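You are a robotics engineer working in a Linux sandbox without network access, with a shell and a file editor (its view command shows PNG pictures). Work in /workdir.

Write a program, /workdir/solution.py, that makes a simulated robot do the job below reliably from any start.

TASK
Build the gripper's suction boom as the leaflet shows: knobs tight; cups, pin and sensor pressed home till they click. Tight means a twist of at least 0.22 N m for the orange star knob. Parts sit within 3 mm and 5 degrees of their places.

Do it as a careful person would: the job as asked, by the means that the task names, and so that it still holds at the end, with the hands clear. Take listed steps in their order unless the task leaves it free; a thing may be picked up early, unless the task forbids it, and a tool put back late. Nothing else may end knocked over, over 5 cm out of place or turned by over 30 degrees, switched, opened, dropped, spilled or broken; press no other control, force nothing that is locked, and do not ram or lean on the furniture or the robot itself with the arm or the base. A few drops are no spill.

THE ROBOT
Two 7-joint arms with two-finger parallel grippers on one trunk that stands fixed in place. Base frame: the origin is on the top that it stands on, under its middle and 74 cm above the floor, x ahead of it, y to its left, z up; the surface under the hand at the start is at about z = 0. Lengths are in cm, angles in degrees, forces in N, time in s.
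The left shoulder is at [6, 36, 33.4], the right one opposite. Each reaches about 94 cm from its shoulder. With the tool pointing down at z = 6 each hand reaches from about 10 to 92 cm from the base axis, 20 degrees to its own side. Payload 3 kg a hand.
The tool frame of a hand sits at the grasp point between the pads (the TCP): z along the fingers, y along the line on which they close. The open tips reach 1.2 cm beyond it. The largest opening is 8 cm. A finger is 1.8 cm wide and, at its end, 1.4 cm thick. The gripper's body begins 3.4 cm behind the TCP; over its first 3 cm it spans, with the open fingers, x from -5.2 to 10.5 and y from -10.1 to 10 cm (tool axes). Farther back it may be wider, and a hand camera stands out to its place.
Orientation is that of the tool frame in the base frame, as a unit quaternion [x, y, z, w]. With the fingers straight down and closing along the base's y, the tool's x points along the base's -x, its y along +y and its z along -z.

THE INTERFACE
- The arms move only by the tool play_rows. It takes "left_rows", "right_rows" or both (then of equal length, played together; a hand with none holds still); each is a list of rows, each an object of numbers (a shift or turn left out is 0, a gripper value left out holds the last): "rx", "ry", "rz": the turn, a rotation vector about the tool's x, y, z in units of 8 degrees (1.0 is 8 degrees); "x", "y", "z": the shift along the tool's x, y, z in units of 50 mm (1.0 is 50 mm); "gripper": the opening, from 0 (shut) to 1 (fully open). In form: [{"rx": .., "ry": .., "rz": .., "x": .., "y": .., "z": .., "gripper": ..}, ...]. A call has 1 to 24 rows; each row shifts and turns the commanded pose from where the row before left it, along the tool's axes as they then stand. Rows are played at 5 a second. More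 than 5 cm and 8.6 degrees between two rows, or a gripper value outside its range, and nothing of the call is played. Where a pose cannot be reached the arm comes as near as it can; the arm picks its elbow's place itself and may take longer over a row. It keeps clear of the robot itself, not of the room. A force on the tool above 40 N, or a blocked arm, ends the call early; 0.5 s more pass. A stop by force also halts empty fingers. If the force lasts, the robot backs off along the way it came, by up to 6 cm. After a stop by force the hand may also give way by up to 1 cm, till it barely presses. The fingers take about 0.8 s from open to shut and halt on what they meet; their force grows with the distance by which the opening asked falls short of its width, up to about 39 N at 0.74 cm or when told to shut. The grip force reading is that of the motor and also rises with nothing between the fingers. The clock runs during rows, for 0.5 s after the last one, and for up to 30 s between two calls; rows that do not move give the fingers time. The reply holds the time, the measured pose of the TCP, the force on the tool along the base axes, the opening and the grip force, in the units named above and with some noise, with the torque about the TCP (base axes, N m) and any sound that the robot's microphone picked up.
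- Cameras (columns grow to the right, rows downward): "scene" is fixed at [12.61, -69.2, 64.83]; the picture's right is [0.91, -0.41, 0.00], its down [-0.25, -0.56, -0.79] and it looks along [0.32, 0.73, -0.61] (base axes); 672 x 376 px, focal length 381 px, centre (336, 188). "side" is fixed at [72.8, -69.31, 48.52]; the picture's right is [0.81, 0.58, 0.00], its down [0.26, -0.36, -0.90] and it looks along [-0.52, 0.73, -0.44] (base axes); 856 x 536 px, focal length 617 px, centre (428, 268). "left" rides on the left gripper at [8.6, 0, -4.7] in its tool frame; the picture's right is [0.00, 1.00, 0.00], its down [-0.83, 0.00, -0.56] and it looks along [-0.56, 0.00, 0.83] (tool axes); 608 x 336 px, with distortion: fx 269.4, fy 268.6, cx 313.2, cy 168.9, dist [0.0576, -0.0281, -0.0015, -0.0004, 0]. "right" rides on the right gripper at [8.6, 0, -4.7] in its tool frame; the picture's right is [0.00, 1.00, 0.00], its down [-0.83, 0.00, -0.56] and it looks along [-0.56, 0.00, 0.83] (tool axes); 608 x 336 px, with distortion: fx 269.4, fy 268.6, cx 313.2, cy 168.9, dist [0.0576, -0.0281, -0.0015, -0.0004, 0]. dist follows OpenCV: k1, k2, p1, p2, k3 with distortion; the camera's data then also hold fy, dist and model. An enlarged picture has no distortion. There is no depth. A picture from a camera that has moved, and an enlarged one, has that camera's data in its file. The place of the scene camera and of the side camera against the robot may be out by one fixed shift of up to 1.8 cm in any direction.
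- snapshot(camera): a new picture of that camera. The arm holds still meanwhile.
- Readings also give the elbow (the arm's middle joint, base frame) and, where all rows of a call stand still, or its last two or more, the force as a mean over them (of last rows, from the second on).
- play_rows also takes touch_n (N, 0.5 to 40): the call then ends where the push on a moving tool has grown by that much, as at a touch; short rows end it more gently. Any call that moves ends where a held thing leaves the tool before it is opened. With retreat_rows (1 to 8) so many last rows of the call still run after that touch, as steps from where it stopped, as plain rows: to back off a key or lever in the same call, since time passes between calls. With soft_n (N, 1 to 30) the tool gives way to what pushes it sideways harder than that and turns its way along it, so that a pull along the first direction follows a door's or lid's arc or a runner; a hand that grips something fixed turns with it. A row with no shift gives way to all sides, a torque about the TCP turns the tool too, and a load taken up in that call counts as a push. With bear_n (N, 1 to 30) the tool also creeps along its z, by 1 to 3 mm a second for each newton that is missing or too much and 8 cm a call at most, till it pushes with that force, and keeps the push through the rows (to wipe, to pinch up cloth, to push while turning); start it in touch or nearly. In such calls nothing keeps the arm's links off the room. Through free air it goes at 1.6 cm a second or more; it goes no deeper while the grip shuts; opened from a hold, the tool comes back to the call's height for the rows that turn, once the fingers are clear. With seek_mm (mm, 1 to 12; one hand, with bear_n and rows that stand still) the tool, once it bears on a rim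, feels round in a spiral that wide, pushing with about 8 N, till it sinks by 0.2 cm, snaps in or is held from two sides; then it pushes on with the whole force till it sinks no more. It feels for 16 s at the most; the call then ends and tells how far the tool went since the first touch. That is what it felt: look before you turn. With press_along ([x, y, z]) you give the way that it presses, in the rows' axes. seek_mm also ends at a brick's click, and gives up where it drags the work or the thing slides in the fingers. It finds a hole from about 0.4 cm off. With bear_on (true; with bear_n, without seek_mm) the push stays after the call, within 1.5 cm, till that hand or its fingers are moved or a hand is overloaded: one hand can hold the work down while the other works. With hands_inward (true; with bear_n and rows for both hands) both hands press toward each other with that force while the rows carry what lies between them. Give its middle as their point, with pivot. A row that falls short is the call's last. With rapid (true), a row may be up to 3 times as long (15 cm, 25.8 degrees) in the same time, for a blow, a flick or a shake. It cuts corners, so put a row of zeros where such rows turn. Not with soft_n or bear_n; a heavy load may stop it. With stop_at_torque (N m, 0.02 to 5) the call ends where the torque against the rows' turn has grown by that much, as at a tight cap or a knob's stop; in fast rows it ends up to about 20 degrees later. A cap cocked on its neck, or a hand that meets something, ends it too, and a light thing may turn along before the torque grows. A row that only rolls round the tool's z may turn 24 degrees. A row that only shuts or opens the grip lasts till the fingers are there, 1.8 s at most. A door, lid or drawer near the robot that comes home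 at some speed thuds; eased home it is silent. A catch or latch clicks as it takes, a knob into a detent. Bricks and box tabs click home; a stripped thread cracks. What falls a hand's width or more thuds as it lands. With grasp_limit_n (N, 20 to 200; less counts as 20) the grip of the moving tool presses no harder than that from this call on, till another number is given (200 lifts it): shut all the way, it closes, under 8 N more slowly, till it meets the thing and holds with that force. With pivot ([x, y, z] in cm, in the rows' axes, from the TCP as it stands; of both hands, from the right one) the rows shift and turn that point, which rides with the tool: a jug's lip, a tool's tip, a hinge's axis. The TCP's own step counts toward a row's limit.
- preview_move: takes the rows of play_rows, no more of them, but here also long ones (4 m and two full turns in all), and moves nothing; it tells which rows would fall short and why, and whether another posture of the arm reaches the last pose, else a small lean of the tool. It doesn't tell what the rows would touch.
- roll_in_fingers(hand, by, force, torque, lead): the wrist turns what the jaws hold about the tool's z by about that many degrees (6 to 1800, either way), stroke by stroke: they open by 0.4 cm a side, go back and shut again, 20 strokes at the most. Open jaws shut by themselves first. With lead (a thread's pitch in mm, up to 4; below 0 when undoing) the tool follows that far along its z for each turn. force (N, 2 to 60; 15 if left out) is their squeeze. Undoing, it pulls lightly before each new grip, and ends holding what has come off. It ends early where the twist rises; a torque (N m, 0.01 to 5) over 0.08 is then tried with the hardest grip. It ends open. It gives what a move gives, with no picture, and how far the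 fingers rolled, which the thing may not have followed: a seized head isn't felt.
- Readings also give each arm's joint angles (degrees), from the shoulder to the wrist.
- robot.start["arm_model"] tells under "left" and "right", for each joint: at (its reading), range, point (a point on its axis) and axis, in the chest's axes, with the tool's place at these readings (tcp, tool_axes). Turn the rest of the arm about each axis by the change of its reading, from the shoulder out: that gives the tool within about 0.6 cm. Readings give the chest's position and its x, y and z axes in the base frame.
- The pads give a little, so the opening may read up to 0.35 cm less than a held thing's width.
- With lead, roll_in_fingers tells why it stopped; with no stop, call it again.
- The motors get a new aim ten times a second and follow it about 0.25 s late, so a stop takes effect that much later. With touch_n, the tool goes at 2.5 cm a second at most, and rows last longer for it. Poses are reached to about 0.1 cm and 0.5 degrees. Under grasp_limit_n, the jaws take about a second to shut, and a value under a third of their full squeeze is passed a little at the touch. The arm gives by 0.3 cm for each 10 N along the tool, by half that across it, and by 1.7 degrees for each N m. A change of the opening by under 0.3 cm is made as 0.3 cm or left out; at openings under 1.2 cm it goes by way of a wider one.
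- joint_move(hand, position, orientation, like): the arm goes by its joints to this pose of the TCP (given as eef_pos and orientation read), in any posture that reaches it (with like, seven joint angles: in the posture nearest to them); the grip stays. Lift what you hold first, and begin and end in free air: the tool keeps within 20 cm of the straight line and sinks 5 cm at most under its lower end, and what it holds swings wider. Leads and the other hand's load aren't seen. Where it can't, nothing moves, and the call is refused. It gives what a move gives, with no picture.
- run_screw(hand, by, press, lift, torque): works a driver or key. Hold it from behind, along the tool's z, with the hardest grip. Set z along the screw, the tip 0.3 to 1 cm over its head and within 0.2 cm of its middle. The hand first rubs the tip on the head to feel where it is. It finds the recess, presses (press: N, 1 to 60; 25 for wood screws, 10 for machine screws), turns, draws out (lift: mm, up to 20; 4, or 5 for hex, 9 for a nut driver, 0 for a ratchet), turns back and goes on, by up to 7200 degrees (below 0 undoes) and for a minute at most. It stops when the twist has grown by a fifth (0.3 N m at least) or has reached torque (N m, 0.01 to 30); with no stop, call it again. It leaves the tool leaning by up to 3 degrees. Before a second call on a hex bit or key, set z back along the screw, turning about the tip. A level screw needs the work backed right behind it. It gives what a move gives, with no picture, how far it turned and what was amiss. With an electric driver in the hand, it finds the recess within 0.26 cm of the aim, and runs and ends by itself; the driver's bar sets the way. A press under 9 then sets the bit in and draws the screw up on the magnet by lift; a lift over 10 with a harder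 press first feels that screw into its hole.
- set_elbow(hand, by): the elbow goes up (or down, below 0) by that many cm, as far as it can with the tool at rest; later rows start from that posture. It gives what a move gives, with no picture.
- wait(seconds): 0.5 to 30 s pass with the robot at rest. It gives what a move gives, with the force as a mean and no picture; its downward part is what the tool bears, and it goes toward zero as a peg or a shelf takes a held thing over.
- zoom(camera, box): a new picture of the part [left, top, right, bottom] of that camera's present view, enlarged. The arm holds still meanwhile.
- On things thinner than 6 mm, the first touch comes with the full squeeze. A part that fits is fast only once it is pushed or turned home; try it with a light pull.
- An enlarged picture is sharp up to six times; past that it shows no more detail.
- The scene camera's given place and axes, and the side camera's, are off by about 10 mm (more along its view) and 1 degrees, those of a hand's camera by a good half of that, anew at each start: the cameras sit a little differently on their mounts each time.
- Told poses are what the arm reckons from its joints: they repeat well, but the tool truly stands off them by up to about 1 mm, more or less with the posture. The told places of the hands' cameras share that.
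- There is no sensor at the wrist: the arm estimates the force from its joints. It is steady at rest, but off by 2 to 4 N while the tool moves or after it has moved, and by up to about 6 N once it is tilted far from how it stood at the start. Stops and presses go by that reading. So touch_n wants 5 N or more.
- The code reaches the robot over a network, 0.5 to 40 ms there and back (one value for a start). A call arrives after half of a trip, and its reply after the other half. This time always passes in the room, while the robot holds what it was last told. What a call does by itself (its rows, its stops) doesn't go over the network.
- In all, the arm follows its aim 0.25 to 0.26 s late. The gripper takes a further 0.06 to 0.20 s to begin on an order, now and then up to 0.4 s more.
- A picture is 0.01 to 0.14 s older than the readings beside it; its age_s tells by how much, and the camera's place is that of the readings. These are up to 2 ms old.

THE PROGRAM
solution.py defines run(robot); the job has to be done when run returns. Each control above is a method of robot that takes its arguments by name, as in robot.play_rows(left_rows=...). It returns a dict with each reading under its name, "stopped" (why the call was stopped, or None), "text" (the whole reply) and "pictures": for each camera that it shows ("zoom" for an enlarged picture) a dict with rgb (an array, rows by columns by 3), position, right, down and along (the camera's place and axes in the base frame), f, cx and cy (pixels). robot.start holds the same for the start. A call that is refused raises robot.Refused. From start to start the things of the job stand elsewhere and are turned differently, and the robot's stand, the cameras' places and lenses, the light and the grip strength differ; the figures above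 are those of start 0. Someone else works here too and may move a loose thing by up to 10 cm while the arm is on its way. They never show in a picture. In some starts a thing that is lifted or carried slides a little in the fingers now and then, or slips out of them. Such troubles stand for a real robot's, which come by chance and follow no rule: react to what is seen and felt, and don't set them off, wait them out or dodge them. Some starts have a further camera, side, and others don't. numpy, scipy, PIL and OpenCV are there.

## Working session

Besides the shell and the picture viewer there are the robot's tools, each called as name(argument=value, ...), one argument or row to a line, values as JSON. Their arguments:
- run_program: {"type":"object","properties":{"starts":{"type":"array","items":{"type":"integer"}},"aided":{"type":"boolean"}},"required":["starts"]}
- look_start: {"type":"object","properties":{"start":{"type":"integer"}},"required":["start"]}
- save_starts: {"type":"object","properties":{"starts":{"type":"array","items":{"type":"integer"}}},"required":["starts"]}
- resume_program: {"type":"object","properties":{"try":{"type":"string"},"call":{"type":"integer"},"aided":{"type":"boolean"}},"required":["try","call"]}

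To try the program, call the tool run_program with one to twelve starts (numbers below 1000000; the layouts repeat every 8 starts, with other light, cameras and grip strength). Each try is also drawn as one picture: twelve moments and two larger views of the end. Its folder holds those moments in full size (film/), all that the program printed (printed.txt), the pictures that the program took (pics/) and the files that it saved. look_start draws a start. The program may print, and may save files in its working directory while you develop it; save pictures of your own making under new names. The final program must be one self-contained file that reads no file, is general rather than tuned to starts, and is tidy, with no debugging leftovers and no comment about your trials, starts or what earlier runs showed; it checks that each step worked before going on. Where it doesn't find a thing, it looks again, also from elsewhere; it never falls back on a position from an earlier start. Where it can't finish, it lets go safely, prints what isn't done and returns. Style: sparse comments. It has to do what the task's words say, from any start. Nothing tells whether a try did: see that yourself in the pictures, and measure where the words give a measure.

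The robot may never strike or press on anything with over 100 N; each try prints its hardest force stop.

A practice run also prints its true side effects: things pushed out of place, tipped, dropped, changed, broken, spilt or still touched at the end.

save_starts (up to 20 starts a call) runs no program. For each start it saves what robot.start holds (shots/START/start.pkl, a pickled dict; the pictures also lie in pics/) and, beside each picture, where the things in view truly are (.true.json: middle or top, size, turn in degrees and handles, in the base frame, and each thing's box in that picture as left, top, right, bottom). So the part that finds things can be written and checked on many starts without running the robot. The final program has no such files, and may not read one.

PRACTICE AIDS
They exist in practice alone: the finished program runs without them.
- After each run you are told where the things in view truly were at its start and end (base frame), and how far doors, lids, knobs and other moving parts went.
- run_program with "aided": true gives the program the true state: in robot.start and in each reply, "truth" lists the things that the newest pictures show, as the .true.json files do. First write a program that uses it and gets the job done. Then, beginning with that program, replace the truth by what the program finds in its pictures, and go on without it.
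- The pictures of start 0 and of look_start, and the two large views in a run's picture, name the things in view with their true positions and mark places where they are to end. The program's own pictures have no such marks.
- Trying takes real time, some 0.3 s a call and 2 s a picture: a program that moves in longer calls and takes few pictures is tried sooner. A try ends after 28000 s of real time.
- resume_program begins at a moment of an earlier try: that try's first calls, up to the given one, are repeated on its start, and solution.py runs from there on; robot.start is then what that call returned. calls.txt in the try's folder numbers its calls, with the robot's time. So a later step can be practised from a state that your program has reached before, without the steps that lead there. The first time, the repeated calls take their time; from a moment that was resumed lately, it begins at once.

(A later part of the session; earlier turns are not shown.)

```bash
cd /workdir; ls; ls dev; wc -l dev/p*.py; ls runs | tail -30
```

```text
__pycache__
dev
dev_ctx3
pics
runs
shots
solution.py
start0
tmp
base.py
build.sh
cal0.py
cal1.py
dbg.py
lg.sh
m1.py
m2.py
mont.py
p1_geom.py
p2_vision.py
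p3_motion.py
p4_world.py
p5_plan.py
p6_job.py
rect.py
sim.py
t1.py
t2.py
t3.py
t4.py
t5.py
t6.py
t7.py
t_common.py
x1.py
x2.py
x3.py
x4.py
  268 dev/p1_geom.py
  269 dev/p2_vision.py
  154 dev/p3_motion.py
  161 dev/p4_world.py
  275 dev/p5_plan.py
  455 dev/p6_job.py
 1582 total
009_start0
010_start0
011_start0
012_start0
013_start1
013_start2
013_start3
013_start4
013_start5
013_start6
013_start7
013_start8
014_start0
015_start0
016_start3
017_start3
018_start3
019_start3
020_start0
020_start3
021_start0
021_start3
022_start0
022_start1
022_start11
022_start2
022_start4
022_start5
022_start6
022_start7
```

```bash
cd /workdir; cat dev/p1_geom.py dev/p2_vision.py
```

```text
"""Builds the suction boom: arms and block on the studs, then knobs, springs, cups, sensor and pin.

Lengths are in cm and angles in degrees. Poses are 4 x 4 matrices in the base frame.
"""
import heapq
import math
from collections import Counter, namedtuple
from functools import cached_property, lru_cache
from itertools import islice, product

import cv2
import numpy as np
from scipy.optimize import least_squares
from scipy.spatial import ConvexHull
from scipy.spatial.transform import Rotation


class Trouble(Exception):
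    """A step did not work out."""


# ---------------------------------------------------------------- poses

def frame(x=0.0, y=0.0, z=0.0, yaw=0.0, pitch=0.0):
    a, b = math.radians(yaw), math.radians(pitch)
    ca, sa, cb, sb = math.cos(a), math.sin(a), math.cos(b), math.sin(b)
    return np.array([[ca * cb, -sa, ca * sb, x], [sa * cb, ca, sa * sb, y], [-sb, 0, cb, z], [0, 0, 0, 1.0]])


def pose_of(position, axes):
    pose = np.eye(4)
    pose[:3, :3], pose[:3, 3] = axes, position
    return pose


def twist(delta):
    """The pose of a shift and a rotation vector."""
    return pose_of(delta[:3], Rotation.from_rotvec(delta[3:], degrees=True).as_matrix())


def inverse(pose):
    return pose_of(-pose[:3, :3].T @ pose[:3, 3], pose[:3, :3].T)


def carried(pose, points):
    return np.asarray(points, float) @ pose[:3, :3].T + pose[:3, 3]


def shifted(pose, x=0.0, y=0.0, z=0.0):
    return frame(x, y, z) @ pose


def turn_between(a, b):
    return Rotation.from_matrix(a[:3, :3].T @ b[:3, :3]).as_rotvec(degrees=True)


def gap(a, b):
    return float(np.linalg.norm(a[:3, 3] - b[:3, 3]))


def lean(pose):
    """Angle between the pose's z axis and the vertical line."""
    return math.degrees(math.acos(min(1.0, abs(pose[2, 2]))))


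def wrap(angle):
    return (angle + 180) % 360 - 180


DOWN = frame(pitch=180)


# ---------------------------------------------------------------- shapes

# An upright prism with half sides hu and hv, grown by a radius that runs from r0 to r1.
Piece = namedtuple('Piece', 'u v z0 z1 hu hv r0 r1 lobes colour')


def box(u0, u1, v0, v1, z0, z1, colour=None):
    return Piece((u0 + u1) / 2, (v0 + v1) / 2, z0, z1, (u1 - u0) / 2, (v1 - v0) / 2, 0, 0, 0, colour)


def rod(r0, r1, z0, z1, colour=None, u=0, v=0, lobes=0):
    return Piece(u, v, z0, z1, 0, 0, r0, r1, lobes, colour)


def hole(radius, z, u=0, v=0):
    return rod(radius, radius, z, z, None, u, v)


def saddle(u0, u1, colour):
    return (box(u0, u1, -1.8, 1.8, 1.8, 3.0, colour), box(-2.8, -2.1, -1.8, 1.8, 0, 1.8, colour),
            box(2.1, 2.8, -1.8, 1.8, 0, 1.8, colour), hole(0.52, 3.0))


PITCH = 2.75
HOLES = [k * PITCH for k in range(-8, 9) if k % 4 != 2]
STUDS = [6 * PITCH, 2 * PITCH, -2 * PITCH, -6 * PITCH]
SHAPES = {
    'boom': (box(-2, 2, -23.5, 23.5, 3, 7, 'grey'), box(-2, 2, 23.5, 24.3, 3, 7, 'orange'),
             box(-3.4, 3.4, -24.5, -23.5, 1.6, 8.4, 'black'),
             *(box(-3, 3, v - 1.6, v + 1.6, 0, 5.3, 'blue') for v in (-21, 21)),
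             *(box(-5, 5, v - 1.3, v + 1.3, 0, 0.8, 'blue') for v in (-21, 21)),
             *(rod(0.4, 0.4, 7, 9, v=v) for v in STUDS), *(hole(0.35, 7, v=v) for v in HOLES)),
    'leaflet': (box(0, 0.4, -21, 21, 0, 30, 'grey'),),
    'rack': (box(-5, 5, -1.6, 1.6, 0, 1.6, 'grey'), box(-1.1, 1.1, -3.8, 3.8, 0, 0.4, 'grey')),
    'strip': (box(-1.5, 1.5, -5, 5, 0, 0.8),),
    'arm': (*saddle(-2.8, 6.55, 'black'), rod(0.6, 0.6, 3, 6.3, u=5), rod(0.38, 0.36, 6.3, 7.3, 'yellow', u=5),
            box(6.55, 7.4, -0.45, 0.45, 2.0, 2.8)),
    'block': (*saddle(-6.4, 6.4, 'red'), hole(0.6, 3.0, u=-5), hole(0.75, 3.0, u=5),
              box(-3.45, -2.35, -1.15, 1.15, 3.0, 3.0, 'grey'), box(2.35, 3.45, -1.4, 1.4, 3.0, 3.0, 'grey')),
    'knob': (rod(0.9, 0.9, 0, 1.2, 'orange'), rod(1.56, 1.56, 1.2, 2.4, 'orange', lobes=0.14)),
    'spring': (rod(1.0, 1.0, 0, 3.3, 'yellow'), hole(0.65, 3.3)),
    'cup': (rod(1.1, 1.1, 0, 1.5), rod(1.1, 2.1, 1.5, 2.25, 'blue'), rod(2.1, 1.4, 2.25, 2.9, 'blue'),
            rod(1.4, 2.5, 2.9, 4.1, 'blue')),
    'pin': (rod(0.5, 0.5, 0, 1.1), rod(1.0, 1.0, 1.1, 1.7), rod(0.7, 0.7, 1.7, 8.9), rod(0.7, 0.3, 8.9, 10.1)),
    'sensor': (rod(0.65, 0.65, 0, 1.1), rod(1.08, 1.08, 1.1, 1.7), rod(0.9, 0.9, 1.7, 7.0, 'grey'),
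               rod(0.85, 0.85, 7.0, 8.1, 'orange')),
    'base': (rod(10, 9, 0, 6), rod(8, 8, 6, 20), rod(8, 13, 20, 26), rod(13, 13, 26, 42)),
    'pole': (rod(6, 6, 0, 70),),
}


FINGER = (box(-0.9, 0.9, 0, 1.4, -1.0, 1.2), box(-1.0, 1.0, 0.8, 2.1, -1.9, -1.0), box(-1.05, 1.05, 1.0, 2.6, -3.4, -1.9))
BODY = (box(-1.6, 1.6, -10.2, 10.2, -5, -3.4), box(-2.1, 2.1, -10.4, 10.4, -7.5, -5),
        box(-3.2, 3.2, -10.4, 10.4, -10.5, -7.5), box(-5.9, -3.6, -1.6, 1.6, -9, -4.5),
        box(7, 11.2, -2.2, 2.2, -8.6, -4.5), box(9, 10.7, -2.2, 2.2, -4.5, -3.5),
        box(2, 7.3, -1, 1, -10, -6.5), rod(5.5, 5.5, -26, -10.5))


def radius_at(piece, z, u, v):
    share = np.clip((z - piece.z0) / max(piece.z1 - piece.z0, 1e-6), 0, 1)
    radius = piece.r0 + (piece.r1 - piece.r0) * share
    return radius + piece.lobes * np.cos(6 * np.arctan2(v, u)) if piece.lobes else radius


def outside(a, b):
    return np.hypot(np.maximum(a, 0), np.maximum(b, 0)) + np.minimum(np.maximum(a, b), 0)


def piece_distance(piece, points):
    u, v, z = points[..., 0] - piece.u, points[..., 1] - piece.v, points[..., 2]
    flat = outside(np.abs(u) - piece.hu, np.abs(v) - piece.hv) - radius_at(piece, z, u, v)
    return outside(flat, np.maximum(piece.z0 - z, z - piece.z1))


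def rim(piece, z, spacing):
    """Points round the piece at height z, and the outline's direction at each."""
    if piece.hu:
        corners = np.array([[1, 1], [-1, 1], [-1, -1], [1, -1], [1, 1]]) * (piece.hu, piece.hv)
        flat, along = [], []
        for a, b in zip(corners, corners[1:]):
            count = math.ceil(np.linalg.norm(b - a) / spacing)
            flat.append(a + np.outer(np.arange(count) + 0.5, b - a) / count)
            along.append(np.tile(b - a, (count, 1)))
        flat, along = np.vstack(flat), np.vstack(along)
    else:
        angles = np.linspace(0, 2 * np.pi, max(8, math.ceil(7 * max(piece.r0, piece.r1) / spacing)), endpoint=False)
        flat = np.c_[np.cos(angles), np.sin(angles)]
        flat = flat * np.reshape(radius_at(piece, z, *flat.T), (-1, 1))
        along = np.roll(flat, -1, 0) - np.roll(flat, 1, 0)
    level = np.zeros(len(flat))
    return np.c_[flat + (piece.u, piece.v), level + z], np.c_[along, level]


@lru_cache(None)
def skin(piece, spacing):
    """Points all over the piece's surface."""
    reach = max(piece.r0, piece.r1)
    us, vs, zs = (np.linspace(-half, half, math.ceil(2 * half / spacing) + 1)
                  for half in (piece.hu + reach, piece.hv + reach, (piece.z1 - piece.z0) / 2))
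    face = np.stack(np.meshgrid(us + piece.u, vs + piece.v, (piece.z0, piece.z1)), -1).reshape(-1, 3)
    walls = [rim(piece, z + (piece.z0 + piece.z1) / 2, spacing)[0] for z in zs]
    return np.vstack([face[piece_distance(piece, face) < 1e-6], *walls])


@lru_cache(None)
def surface(pieces, spacing):
    return np.vstack([skin(piece, spacing) for piece in pieces])


@lru_cache(None)
def bounds(pieces):
    points = surface(pieces, 1.0)
    return points.min(0) - 0.1, points.max(0) + 0.1


def solid_distance(pieces, points):
    return np.min([piece_distance(piece, points) for piece in pieces if piece.z1 > piece.z0], 0)


class Thing:
    def __init__(self, kind, pose, pieces=None):
        self.kind, self.pose = kind, pose
        self.pieces = pieces or SHAPES[kind]

    def at(self, pose):
        return Thing(self.kind, pose, self.pieces)

    def points(self, spacing=0.6):
        return carried(self.pose, surface(self.pieces, spacing))

    def middle(self):
        return carried(self.pose, surface(self.pieces, 0.6).mean(0))


def fingers(tool, opening):
    return [Thing('finger', tool @ frame(yaw=yaw) @ frame(0, opening / 2), FINGER) for yaw in (0, 180)]


def distance(things, points, cap=3.0):
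    """Signed distance from each point to the nearest of the things, up to cap."""
    flat = points.reshape(-1, 3)
    result = np.full(len(flat), cap)
    for thing in things:
        low, high = bounds(thing.pieces)
        local = carried(inverse(thing.pose), flat)
        near = np.flatnonzero(((local > low - cap) & (local < high + cap)).all(1))
        if len(near):
            result[near] = np.minimum(result[near], solid_distance(thing.pieces, local[near]))
    return result.reshape(points.shape[:-1])


def extent(things):
    return max(np.ptp(bounds(thing.pieces), axis=0).max() for thing in things)


FAR = 2.5


@lru_cache(None)
def field(pieces):
    """A grid of distances round the pieces: its corner, step and values, and the corners of the pieces' hull."""
    low, high = bounds(pieces)
    step = float(np.prod(high - low + 2 * FAR) / 1.5e6) ** (1 / 3)
    axes = [np.arange(a - FAR, b + FAR + step, step, dtype=np.float32) for a, b in zip(low, high)]
    values = np.minimum(solid_distance(pieces, np.stack(np.meshgrid(*axes, indexing='ij'), -1)), FAR)
    points = surface(pieces, 1.5)
    return low - FAR, step, values, points[ConvexHull(points).vertices]


class Obstacles:
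    """Points on the things that a hand and its load have to keep clear of."""

    def __init__(self, things):
        self.things = things
        cloud = np.vstack([thing.points(1.2 if thing.kind in ('base', 'pole', 'leaflet') else 0.5) for thing in things])
        self.cloud = np.ascontiguousarray(cloud[np.argsort(cloud[:, 1])].T, np.float32)

    def spare(self, pieces, poses, table=True):
        """The least distance between the pieces at any of the poses and the things or the table."""
        corner, step, values, hull = field(pieces)
        poses = np.asarray(poses, np.float32)
        hull = (hull @ poses[:, :3, :3].transpose(0, 2, 1) + poses[:, None, :3, 3]).reshape(-1, 3)
        low, high = hull.min(0) - FAR, hull.max(0) + FAR
        near = self.cloud[:, slice(*np.searchsorted(self.cloud[1], (low[1], high[1])))]
        near = near[:, (near[0] > low[0]) & (near[0] < high[0]) & (near[2] > low[2]) & (near[2] < high[2])]
        local = poses[:, :3, :3].transpose(0, 2, 1) @ (near - poses[:, :3, 3:])
        cells = ((local - np.float32(corner[:, None])) / np.float32(step) + 0.5).astype(np.int32)
        cells = np.ravel_multi_index(cells.transpose(1, 0, 2), values.shape, mode='clip')
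        return float(values.take(cells).min(initial=min(FAR, low[2] + FAR) if table else FAR))

    def room(self, poses, opening):
        """The least distance that the hand has to spare at these poses, less a margin."""
        poses = np.asarray(poses)
        tips = np.vstack([poses @ finger.pose for finger in fingers(np.eye(4), opening)])
        least = self.spare(FINGER, tips) - 0.15
        return least if least < 0 else min(least, self.spare(BODY, poses) - 0.45)

# ---------------------------------------------------------------- pictures

HUES = {'red': (-3, 11), 'orange': (22, 12), 'yellow': (56, 22), 'blue': (222, 26)}
RAY_STEPS = np.r_[np.geomspace(0.006, 0.3, 28), np.linspace(0.32, 0.9, 30)]


def ramp(value, low, high):
    return np.clip((value - low) / (high - low), 0, 1)


class Picture:
    """An undistorted picture of a hand camera with its colour and edge maps."""

    def __init__(self, data, hand, tool, opening):
        self.rgb, self.f = data['rgb'], data['f']
        self.centre = np.array([data['cx'], data['cy']], float)
        self.size = np.array(self.rgb.shape[1::-1])
        self.hand, self.tool = hand, tool
        self.fingers = fingers(tool, opening)
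        self.maps = {}

    @property
    def camera(self):
        return self.tool @ self.hand.mount

    def project(self, points, camera=None):
        local = carried(inverse(self.camera if camera is None else camera), points)
        return local[..., :2] / np.maximum(local[..., 2:], 0.1) * self.f + self.centre

    def on_level(self, pixels, z):
        eye = self.camera
        rays = np.c_[(np.atleast_2d(pixels) - self.centre) / self.f, np.ones(len(np.atleast_2d(pixels)))] @ eye[:3, :3].T
        return eye[:3, 3] + rays * (z - eye[2, 3]) / np.minimum(rays[:, 2:], -0.05)

    def shows(self, points, things):
        """Which of the points lie in the picture with none of the things in front."""
        pixels = self.project(points)
        seen = ((pixels > 3) & (pixels < self.size - 4)).all(1)
        rays = points[seen, None] + (self.camera[:3, 3] - points[seen, None]) * RAY_STEPS[:, None]
        seen[seen] = distance([*self.fingers, *things], rays, 0.0).min(1, initial=0) > -0.02
        return seen

    def colour(self, name, blur=0):
        """How surely each pixel has that colour, from 0 to 1."""
        if (name, blur) in self.maps:
            return self.maps[name, blur]
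        if blur:
            value = cv2.GaussianBlur(self.colour(name), (0, 0), blur)
        else:
            rgb = cv2.GaussianBlur(self.rgb.astype(np.float32), (0, 0), 0.9)
            hue, saturation, bright = cv2.split(cv2.cvtColor(rgb, cv2.COLOR_RGB2HSV))
            red, green, blue = cv2.split(np.log(rgb + 12))
            greenness = green - (red + blue) / 2
            if name in HUES:
                middle, half = HUES[name]
                value = ramp(np.abs(wrap(hue - middle)), half + 4, half - 4) * ramp(bright, 20, 40)
                value *= ramp(saturation, 0.5, 0.62) if name == 'blue' else ramp(saturation, 0.28, 0.45)
            else:
                value = ramp(greenness, 0.17, 0.09) * ramp(saturation * bright, 85, 55) * ramp(red - blue, 0.6, 0.4)
                value *= ramp(bright, 150, 100) if name == 'black' else ramp(bright, 35, 70)
        self.maps[name, blur] = value
        return value

    def slopes(self, blur):
        """Colour gradients, scaled so that every clear edge peaks at about 1."""
        if ('slopes', blur) not in self.maps:
            smooth = cv2.GaussianBlur(np.sqrt(self.rgb.astype(np.float32) + 4), (0, 0), blur)
            gx, gy = (cv2.Sobel(smooth, -1, k, 1 - k, scale=(blur + 0.6) / 8) for k in (1, 0))
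            peak = cv2.dilate(np.sqrt((gx ** 2 + gy ** 2).sum(2)), np.ones((2 * blur + 7, 2 * blur + 7)))
            gain = 1 / np.sqrt(cv2.blur(peak, (3, 3)) ** 2 + 0.5 ** 2)[..., None]
            self.maps['slopes', blur] = gx * gain, gy * gain
        return self.maps['slopes', blur]

    def silhouette(self, things, grow):
        mask = np.zeros(self.rgb.shape[:2], np.uint8)
        for thing in things:
            for piece in thing.pieces:
                points = carried(thing.pose, skin(piece, 1.0))
                points = points[carried(inverse(self.camera), points)[:, 2] > 1]
                if len(points):
                    cv2.fillConvexPoly(mask, cv2.convexHull(self.project(points).round().astype(np.int32)), 1)
        return cv2.dilate(mask, np.ones((2 * grow + 1, 2 * grow + 1), np.uint8)) > 0


def sample(image, pixels):
    return cv2.remap(image, pixels.astype(np.float32), None, cv2.INTER_LINEAR, borderMode=cv2.BORDER_REPLICATE)


def edges_of(thing, eye, spacing):
    """Points and directions of the thing's edges and of its outline as seen from eye."""
    eye = carried(inverse(thing.pose), eye)
    points, directions = [], []
    for piece in thing.pieces:
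        for z in {piece.z0, piece.z1}:
            ring, along = rim(piece, z, spacing)
            for other in thing.pieces:
                if piece.hu and other.hu and other.colour == piece.colour and other is not piece:
                    apart = piece_distance(other, ring) > 0.01
                    ring, along = ring[apart], along[apart]
            points.append(ring)
            directions.append(along)
        height = piece.z1 - piece.z0
        if height and not piece.lobes:
            if piece.hu:
                feet = tops = [(a * piece.hu, b * piece.hv) for a in (-1, 1) for b in (-1, 1)]
            else:
                u, v = eye[0] - piece.u, eye[1] - piece.v
                cosine = (piece.r0 + (piece.r1 - piece.r0) * (eye[2] - piece.z0) / height) / (math.hypot(u, v) + 1e-6)
                angles = [math.atan2(v, u) + s * math.acos(cosine) for s in (-1, 1)] if abs(cosine) < 1 else []
                feet, tops = ([(r * math.cos(a), r * math.sin(a)) for a in angles] for r in (piece.r0, piece.r1))
            count = math.ceil(height / spacing)
            for foot, top in zip(feet, tops):
                foot, top = np.r_[foot, piece.z0], np.r_[top, piece.z1]
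                points.append(foot + (piece.u, piece.v, 0) + np.outer(np.arange(count) + 0.5, top - foot) / count)
                directions.append(np.tile(top - foot, (count, 1)))
    directions = np.vstack(directions) @ thing.pose[:3, :3].T
    return carried(thing.pose, np.vstack(points)), directions / np.linalg.norm(directions, axis=1, keepdims=True)


@lru_cache(None)
def paint(pieces, spacing):
    """For each colour, points just under the surface of the pieces that have it."""
    result = {}
    for piece in pieces:
        if piece.colour and piece.z1 > piece.z0:
            inset = min(0.15, (piece.z1 - piece.z0) / 3)
            core = piece._replace(z0=piece.z0 + inset, z1=piece.z1 - inset, **{
                name: getattr(piece, name) - inset for name in ('hu', 'hv', 'r0', 'r1') if getattr(piece, name)})
            points = skin(core, spacing)
            for mark in pieces:
                if mark.z1 == mark.z0:
                    points = points[piece_distance(mark._replace(z0=-9, z1=99), points) > 0.05]
            result.setdefault(piece.colour, []).append(points)
    return {colour: np.vstack(points) for colour, points in result.items()}


class Template:
    """The edges and colours that a picture should show of some things."""

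    def __init__(self, picture, things, others):
        self.picture = picture
        everything = [*things, *others]
        spacing = round(0.08 * math.sqrt(extent(things)), 2)
        points, directions = map(np.vstack, zip(*(edges_of(t, picture.camera[:3, 3], spacing) for t in things)))
        seen = picture.shows(points, everything)
        self.edges, self.directions = points[seen], directions[seen]
        self.colours, self.count, self.grain = [], 0, 2.5 * spacing
        for thing in things:
            for colour, points in paint(thing.pieces, self.grain).items():
                points = carried(thing.pose, points)
                rest = tuple(piece for piece in thing.pieces if piece.colour != colour and piece.z1 > piece.z0)
                cover = [t for t in everything if t is not thing] + ([Thing('', thing.pose, rest)] if rest else [])
                points = points[picture.shows(points, cover)]
                if len(points):
                    self.colours.append((colour, points))
                    self.count += len(points)
        self.length = len(self.edges) * spacing
        self.scale = picture.f / np.linalg.norm(things[0].middle() - picture.camera[:3, 3])

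    def match(self, motions, blur):
        """For each motion of the things, the shares of edge and of colour that the picture bears out."""
        picture = self.picture
        poses = (inverse(picture.camera) @ motions).astype(np.float32)

        def pixels(points):
            local = points.astype(np.float32) @ poses[:, :3, :3].transpose(0, 2, 1) + poses[:, None, :3, 3]
            return local[..., :2] / np.maximum(local[..., 2:], 0.1) * np.float32(picture.f) + np.float32(picture.centre)

        at = pixels(self.edges)
        along = pixels(self.edges + 0.1 * self.directions) - at
        along /= np.linalg.norm(along, axis=2, keepdims=True) + 1e-6
        gx, gy = (sample(slope, at) for slope in picture.slopes(blur))
        across = np.linalg.norm(gx * along[..., 1:] - gy * along[..., :1], axis=2)
        strength = np.maximum(across - np.linalg.norm(gx * along[..., :1] + gy * along[..., 1:], axis=2), 0)
        edge = (strength ** 1.5).mean(1)
        if not self.count:
            return edge, edge * 0 + 1
        return edge, sum(sample(picture.colour(c, blur), pixels(p)).sum(1) for c, p in self.colours) / self.count


Fit = namedtuple('Fit', 'motion edge colour length')


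def fit(things, pictures, others, spread, pivot=None, rounds=10, tries=250):
    """Finds the rigid motion of the things, within spread about the pivot, that matches the pictures best."""
    pivot = frame(*things[0].middle()) if pivot is None else pivot
    spread = np.array(spread, float)
    free = np.flatnonzero(spread)
    lever = spread * np.repeat([1, math.radians(extent(things) / 3)], 3)
    rng = np.random.default_rng(0)

    def motions(draws):
        deltas = np.zeros((len(draws), 6))
        deltas[:, free] = draws * spread[free]
        result = np.tile(np.eye(4), (len(draws), 1, 1))
        result[:, :3, :3] = Rotation.from_rotvec(deltas[:, 3:], degrees=True).as_matrix()
        result[:, :3, 3] = deltas[:, :3]
        return pivot @ result @ inverse(pivot)

    mean, cover = np.zeros(len(free)), np.eye(len(free))
    for step in range(rounds):
        if step in (0, rounds // 2):
            start = motions(mean[None])[0]
            moved = [thing.at(start @ thing.pose) for thing in things]
            templates = [Template(picture, moved, others) for picture in pictures]
            templates = [t for t in templates if len(t.edges) > 8]
            if not templates:
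                return Fit(start, 0.0, 0.0, 0.0)
            weights = np.array([t.length for t in templates]) / sum(t.length for t in templates)
        draws = rng.multivariate_normal(mean, cover, tries * (2 if step == 0 else 1))
        draws[0] = mean
        trial = motions(draws) @ inverse(start)
        wander = (np.sqrt(np.diag(cover)) * lever[free]).max() * min(1.0, 2.5 - 2.5 * (step + 1) / rounds)
        score = -0.004 * (draws ** 2).sum(1)
        for template, weight in zip(templates, weights):
            blur = min((1, 2, 4, 8), key=lambda b: abs(b - 0.35 * wander * template.scale))
            edge, colour = template.match(trial, blur)
            score += weight * (edge + (0.6 if step < rounds // 2 else 0.2) * colour)
        best = draws[np.argsort(-score)[:tries // 10]]
        cover = 0.25 * cover + 0.9 * np.cov(best.T).reshape(cover.shape) + 0.3 * np.outer(*[best.mean(0) - mean] * 2)
        mean = best.mean(0)
    motion = motions(mean[None])
    edge, colour = weights @ np.array([t.match(motion @ inverse(start), 1) for t in templates])[..., 0]
    return Fit(motion[0], float(edge), float(colour), sum(t.length for t in templates))


GRID = 0.4
AREA = (4, 70, -66, 74)


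def sightings(thing, colour, pictures, known, yaws, least):
    """Poses on the table where the pictures, less the known things, have a patch of the thing's colour and form."""
    points = carried(thing.pose, paint(thing.pieces, GRID / 2)[colour])
    xs, ys = np.arange(*AREA[:2], GRID), np.arange(*AREA[2:], GRID)
    cells = np.stack(np.meshgrid(xs, ys, np.percentile(points[:, 2], 75), indexing='ij'), -1)[:, :, 0]
    total, count = np.zeros((2, len(xs), len(ys)), np.float32)
    for picture in pictures:
        pixels = picture.project(cells)
        valid = sample(1 - picture.silhouette([*picture.fingers, *known], 1).astype(np.float32), pixels)
        valid *= ((pixels > 0) & (pixels < picture.size - 1)).all(2)
        total += valid * sample(picture.colour(colour), pixels)
        count += valid
    share = total / np.maximum(count, 0.5)
    half = math.ceil(np.abs(points[:, :2]).max() * 1.2 / GRID) + 5
    scores = []
    for yaw in yaws:
        body = np.zeros((2 * half + 1, 2 * half + 1), np.float32)
        body[tuple(np.round(carried(frame(yaw=yaw), points)[:, :2] / GRID).astype(int).T + half)] = 1
        halo = cv2.dilate(body, np.ones((7, 7))) - cv2.dilate(body, np.ones((3, 3)))
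        scores.append(cv2.filter2D(share, -1, body / body.sum() - 0.8 * halo / halo.sum(), borderType=cv2.BORDER_CONSTANT))
    best = np.max(scores, 0)
    peaks = np.argwhere((best >= cv2.dilate(best, np.ones((7, 7)))) & (best > least))
    peaks = sorted(peaks, key=lambda peak: -best[tuple(peak)])
    turn = np.argmax(scores, 0)
    return [(float(best[i, j]), frame(xs[i], ys[j], 0, yaws[turn[i, j]]) @ thing.pose) for i, j in peaks]


def dark_spots(picture, width):
    """Middles of the dark round spots that are about width pixels wide."""
    grey = cv2.GaussianBlur(picture.rgb.astype(np.float32).mean(2), (0, 0), 0.7)
    size = int(1.2 * width) * 2 + 1
    ground = cv2.morphologyEx(grey, cv2.MORPH_CLOSE, cv2.getStructuringElement(cv2.MORPH_ELLIPSE, (size, size)))
    _, _, stats, middles = cv2.connectedComponentsWithStats((grey < 0.55 * ground).astype(np.uint8))
    left, top, wide, high, area = stats.T
    good = (area > 0.3 * width ** 2) & (area < 1.6 * width ** 2) & (area > 0.66 * wide * high)
    good &= (left > 1) & (top > 1) & (left + wide < picture.size[0] - 1) & (top + high < picture.size[1] - 1)
    return middles[good]
```

```bash
cd /workdir; cat dev/p3_motion.py dev/p4_world.py
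```

```text
# ---------------------------------------------------------------- one arm

FULL_OPENING = 8.0
CAMERA_TILT = 34.0
WRIST, WRIST_OFFSET = 20.7, 8.8


def axes_of(data):
    u, _, v = np.linalg.svd(np.c_[data['right'], data['down'], data['along']])
    return u @ v


def between(a, b, step, swing=8.0):
    """Poses on the straight way from a to b, without a."""
    turn = turn_between(a, b)
    count = max(1, math.ceil(gap(a, b) / step - 1e-6), math.ceil(np.linalg.norm(turn) / swing - 1e-6))
    return [pose_of(a[:3, 3] + share * (b[:3, 3] - a[:3, 3]), (a @ twist(np.r_[0, 0, 0, share * turn]))[:3, :3])
            for share in np.arange(1, count + 1) / count]


def through(poses, step, swing=8.0):
    return [pose for a, b in zip(poses, poses[1:]) for pose in between(a, b, step, swing)]


class Hand:
    def __init__(self, robot, side):
        self.robot, self.side = robot, side
        self.outward = 1 if side == 'left' else -1
        self.reply = robot.start
        self.shoulder = np.add(robot.start['chest position'], robot.start['arm_model'][side]['point'][0]).tolist()
        self.lens = robot.start['pictures'][side]
        self.told_mount = inverse(self.pose) @ pose_of(self.lens['position'], axes_of(self.lens))
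        self.mount = self.told_mount
        self.aim = self.pose
        self.load = self.origin = None

    def reading(self, name):
        return self.reply[f'{self.side}_{name}']

    @property
    def pose(self):
        return pose_of(self.reading('eef_pos'), Rotation.from_quat(self.reading('orientation')).as_matrix())

    @property
    def opening(self):
        return self.reading('opening')

    def rows(self, poses):
        rows = []
        for a, b in zip([self.aim, *poses], poses):
            values = np.r_[carried(inverse(a), b[:3, 3]) / 5, turn_between(a, b) / 8]
            rows.append(dict(zip(('x', 'y', 'z', 'rx', 'ry', 'rz'), values.tolist())))
        return rows

    def play(self, poses, opening=None, rest=1, **options):
        """Plays the poses as rows and tells whether they ran to their end."""
        poses = [*poses, *[poses[-1]] * rest]
        for first in range(0, len(poses), 24):
            part = poses[first:first + 24]
            rows = self.rows(part)
            if opening is not None and first == 0:
                rows[0]['gripper'] = min(1.0, opening / FULL_OPENING)
            self.reply = self.robot.play_rows(**{self.side + '_rows': rows}, **options)
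            pose = self.pose
            if self.reply['stopped'] or 'out of reach' in self.reply['text']:
                self.aim = pose
                return False
            self.aim = part[-1]
        return True

    def go(self, poses, step=3.0, **options):
        """Moves through free air, and corrects the reckoning of the commanded pose by the measured one."""
        if not self.play(through([self.aim, *poses], step), **options):
            raise Trouble(f"the {self.side} hand was stopped: {self.reply['stopped'] or 'out of reach'}")
        error = np.r_[carried(inverse(self.aim), self.pose[:3, 3]), turn_between(self.aim, self.pose)]
        self.aim = self.aim @ twist(0.3 * error)

    def feel(self, pose, step, force=6.0):
        """Moves toward the pose and tells whether the hand met something."""
        return not self.play(between(self.aim, pose, step), rest=0, touch_n=force)

    def grip(self, opening, **options):
        self.play([self.aim], opening, rest=2, **options)

    def reaches(self, poses):
        picks = np.unique(np.linspace(0, len(poses) - 1, 24).round().astype(int))
        try:
            reply = self.robot.preview_move(**{self.side + '_rows': self.rows([poses[k] for k in picks])})
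        except self.robot.Refused:
            return False
        return 'fall short' not in reply['text']

    def bearing(self, pose):
        """The pose's heading from the shoulder, and the tool's roll against that heading."""
        (xx, yx, _, x), (xy, yy, _, y) = pose[:2].tolist()
        heading = math.degrees(math.atan2(y - self.shoulder[1], x - self.shoulder[0]))
        middle = -45 * self.outward
        return heading, middle + wrap(math.degrees(math.atan2(-xy - yx, yy - xx)) - heading - middle)

    def polar(self, pose):
        """Radius, heading and height about the shoulder, and the tool's roll and lean against that heading."""
        heading, roll = self.bearing(pose)
        up = frame(yaw=-heading)[:3, :3] @ -pose[:3, 2]
        swing = np.array([-up[1], up[0]]) * math.degrees(math.acos(np.clip(up[2], -1, 1))) / (math.hypot(*up[:2]) + 1e-12)
        return np.array([math.dist(pose[:2, 3], self.shoulder[:2]), heading, pose[2, 3], roll, *swing])

    def from_polar(self, radius, heading, z, roll=0.0, swing_x=0.0, swing_y=0.0):
        return frame(*self.shoulder[:2], z, heading) @ twist([radius, 0, 0, swing_x, swing_y, 0]) @ frame(yaw=roll) @ DOWN

    def arc(self, a, b):
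        """Poses from a to b that keep off the shoulder and inside the range of the last joint."""
        start, end = self.polar(a), self.polar(b)
        change = np.abs(end - start)
        count = math.ceil(max(gap(a, b) / 5, (change[1] + change[3] + change[4:].sum()) / 15, 1))
        return [self.from_polar(*(start + (end - start) * k / count)) for k in range(1, count)] + [b]

    def strain(self, pose):
        """How awkward the pose is for the arm; infinite where it is out of the question."""
        heading, roll = self.bearing(pose)
        cos, sin = math.cos(math.radians(heading)), math.sin(math.radians(heading))
        (dx, x), (dy, y), (dz, z) = pose[:3, 2:].tolist()
        outward = dx * cos + dy * sin
        offset = WRIST_OFFSET / (math.hypot(dz, outward) + 1e-9)
        wrist = (x - WRIST * dx + offset * dz * cos, y - WRIST * dy + offset * dz * sin, z - WRIST * dz - offset * outward)
        span = math.dist(wrist, self.shoulder)
        roll = abs(roll + 45 * self.outward)
        if not 16.5 < span < 71 or roll > 160 or abs(heading) > 110:
            return math.inf
        return (max(0, 23 - span) * 0.6 + max(0, span - 58) * 0.15 + max(0, roll - 115) * 0.06 + roll * 0.002
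                + max(0, -heading * self.outward - 70) * 0.1)

    def picture(self, things=None, border=1.0):
        """A picture of the things, enlarged, or of the whole view."""
        size = np.array(self.lens['rgb'].shape[1::-1], float)
        middle, half = size / 2, size / 2
        if things:
            local = carried(inverse(self.pose @ self.mount), np.vstack([thing.points(1.0) for thing in things]))
            depth = np.maximum(local[:, 2:], 3.0)
            pixels = local[:, :2] / depth * self.lens['f'] + (self.lens['cx'], self.lens['cy'])
            pad = border * self.lens['f'] / np.median(depth)
            low, high = np.clip([pixels.min(0) - pad, pixels.max(0) + pad], 0, size)
            half = size / 2 * np.clip(((high - low) / size).max(), 0.2, 1)
            middle = np.clip((low + high) / 2, half, size - half)
        reply = self.robot.zoom(camera=self.side, box=np.r_[middle - half, middle + half].round().astype(int).tolist())
        data = reply['pictures']['zoom']
        tool = pose_of(self.reading('eef_pos'), axes_of(data) @ self.told_mount[:3, :3].T)
        return Picture(data, self, tool, self.opening)

    def viewing(self, point, span, yaw, tilt=-CAMERA_TILT):
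        """The tool pose from which the camera looks at the point."""
        pose = frame(yaw=yaw, pitch=-tilt) @ DOWN
        return shifted(pose, *(np.asarray(point) - carried(pose @ self.mount, (0, 0, span))))


# ---------------------------------------------------------------- what is where

COLOURS = {'block': 'red', 'cup': 'blue', 'knob': 'orange', 'spring': 'yellow', 'arm': 'black'}
COUNTS = {'arm': 3, 'block': 1, 'knob': 4, 'spring': 3, 'cup': 3, 'sensor': 1, 'pin': 1}
SYMMETRY = {'arm': 360, 'block': 360, 'knob': 60}


def on_table(shift, turn):
    return shift, shift, 0, 0, 0, turn


def move(things, motion):
    for thing in things:
        thing.pose = motion @ thing.pose


def best_views(pictures, thing, count=3):
    """The pictures that show most of the thing, those from straight above first."""
    def worth(picture):
        eye = picture.camera[:3, 3] - thing.middle()
        return picture.shows(thing.points(2.5), []).mean() * (eye[2] / np.linalg.norm(eye)) ** 2

    return sorted(pictures, key=worth, reverse=True)[:count] if len(pictures) > count else pictures


def best_fit(guesses, pictures, others, spread, finalists=2):
    """Fits each group of things in guesses, and gives the group that matches best with its fit."""
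    pictures = best_views(pictures, guesses[0][0])

    def run(groups, **effort):
        results = [(group, fit(group, pictures, others, spread, **effort)) for group in groups]
        for group, result in results:
            move(group, result.motion)
        return sorted(results, key=lambda item: -item[1].edge - 0.4 * item[1].colour)

    if len(guesses) > finalists:
        guesses = [group for group, _ in run(guesses, rounds=5, tries=120)[:finalists]]
    return run(guesses)[0]


def both_ways(things):
    middle = frame(*things[0].middle())
    return [things, [thing.at(middle @ frame(yaw=180) @ inverse(middle) @ thing.pose) for thing in things]]


def variants(thing):
    """The thing, and the turns of it that look much the same."""
    symmetry = SYMMETRY.get(thing.kind)
    if symmetry == 360:
        return both_ways([thing.at(thing.pose)])
    return [[thing.at(thing.pose @ frame(yaw=yaw))] for yaw in ((0, symmetry / 2) if symmetry else (0,))]


def calibrate(hand, pictures, boom):
    """Finds how the hand's camera truly sits, and the boom's pose, from the holes in the boom's top."""
    holes = np.array([(0, v, 7.0) for v in HOLES])
    spots = [dark_spots(p, 0.7 * p.f / (p.camera[2, 3] - 7) * abs(p.camera[2, 2])) for p in pictures]
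    start, mount = boom.pose, hand.mount
    slack = np.array([1, 1, 1.5, 1, 1, 1, 5, 5, 5])

    def place(x):
        hand.mount, boom.pose = mount @ twist(x[:6]), start @ frame(x[6], x[7], 0, x[8])

    def misses(x, pairs):
        place(x)
        errors = [(p.project(carried(boom.pose, holes[k])) - at).ravel() * (p.camera[2, 3] - 7) / p.f
                  for p, (k, at) in zip(pictures, pairs)]
        return np.concatenate([*errors, 0.05 * x / slack])

    x = np.zeros(9)
    for tolerance in (1.2, 0.6, 0.25):
        pairs = []
        for picture, found in zip(pictures, spots):
            apart = np.linalg.norm(picture.on_level(found, 7)[:, None] - carried(boom.pose, holes), axis=2)
            near = apart.min(1) < tolerance
            pairs.append((apart.argmin(1)[near], found[near]))
        x = least_squares(misses, x, args=(pairs,), loss='soft_l1', f_scale=0.04).x
        errors = misses(x, pairs)[:-9]
    return len(errors) // 2, float(np.sqrt(np.mean(errors ** 2))) if len(errors) else math.inf


class World:
    def __init__(self, hands):
        self.fixed = [Thing('base', frame(*hand.shoulder[:2])) for hand in hands] + [Thing('pole', frame())]
        self.loose, self.fitted = [], []
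        self.boom = self.leaflet = self.rack = None

    def things(self, *left_out):
        return [thing for thing in self.fixed + self.fitted + self.loose if thing not in left_out]

    def around(self, *left_out):
        return Obstacles(self.things(*left_out))

    def find_boom(self, pictures):
        for _, pose in sightings(Thing('boom', frame()), 'grey', pictures, self.fixed, range(-90, 90, 2), 0.35)[:3]:
            (boom,), result = best_fit(both_ways([Thing('boom', pose)]), pictures, self.fixed, on_table(1.2, 1.5))
            log('boom', xyy(boom.pose), result[1:])
            if result.edge > 0.12 and result.colour > 0.55:
                self.boom = boom
                self.fixed.append(boom)
                return

    def find_leaflet(self, pictures):
        sill = Thing('leaflet', frame(), (box(0, 5, -21, 21, 0, 4, 'grey'),))
        guesses = [[Thing('leaflet', shifted(pose, z=0.3) @ frame(pitch=30))]
                   for _, pose in sightings(sill, 'grey', pictures, self.fixed, range(-40, 41, 4), 0.15)[:6]]
        if guesses:
            (leaflet,), result = best_fit(guesses, pictures, self.fixed, on_table(2.5, 5))
            log('leaflet', xyy(leaflet.pose), result[1:])
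            if result.edge > 0.12 and result.colour > 0.55:
                self.leaflet = leaflet
                self.fixed.append(leaflet)

    def find_rack(self, pictures):
        for _, pose in sightings(Thing('sensor', frame(z=0.5)), 'orange', pictures, self.things(), [0], 0.1)[:3]:
            guesses = []
            for yaw in range(0, 360, 45):
                rack = shifted(pose, z=-0.5) @ frame(yaw=yaw) @ frame(-3)
                guesses.append([Thing('sensor', pose), Thing('pin', rack @ frame(-3, 0, 0.5)), Thing('rack', rack)])
            (sensor, pin, rack), result = best_fit(guesses, pictures, self.things(), on_table(0.8, 15))
            log('rack', xyy(rack.pose), result[1:])
            if result.edge > 0.12 and result.colour > 0.55:
                self.rack = rack
                self.fixed.append(rack)
                self.loose += [sensor, pin]
                return

    def in_bounds(self, thing):
        u, v, _ = carried(inverse(self.boom.pose), thing.middle())
        return abs(u) < 36 and abs(v) < 60

    def count(self, kind):
        return sum(thing.kind == kind for thing in self.loose + self.fitted)

    def forget_gone(self, picture):
        """Drops the loose things that are not where the picture should show them."""
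        for thing in list(self.loose):
            if thing.kind in COLOURS:
                template = Template(picture, [thing], self.things(thing))
                whole = len(paint(thing.pieces, template.grain)[COLOURS[thing.kind]])
                if template.count > 0.5 * whole and template.match(np.eye(4)[None], 1)[1][0] < 0.4:
                    log('GONE', thing.kind, xyy(thing.pose))
                    self.loose.remove(thing)

    def find_loose(self, pictures, kinds=COLOURS):
        for kind in kinds:
            symmetry = SYMMETRY.get(kind, 0)
            rest = Thing(kind, frame(z=0.8 * (kind == 'cup')))
            yaws = range(0, 360, 10) if symmetry == 360 else [0]
            for score, pose in sightings(rest, COLOURS[kind], pictures, self.things(), yaws, 0.25)[:10]:
                guess = Thing(kind, pose)
                if distance(self.things(), guess.middle()) < 0.3 or not self.in_bounds(guess):
                    continue
                guesses = variants(guess)
                (thing,), result = best_fit(guesses, pictures, self.things(), on_table(0.9, 12 * bool(symmetry)))
                sound = distance(self.things(), thing.points()).min() > -0.7
                log(kind, xyy(thing.pose), round(score, 2), np.round(result[1:], 2), sound)
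                if result.edge > 0.25 and result.colour > 0.45 and sound:
                    self.loose.append(thing)
```

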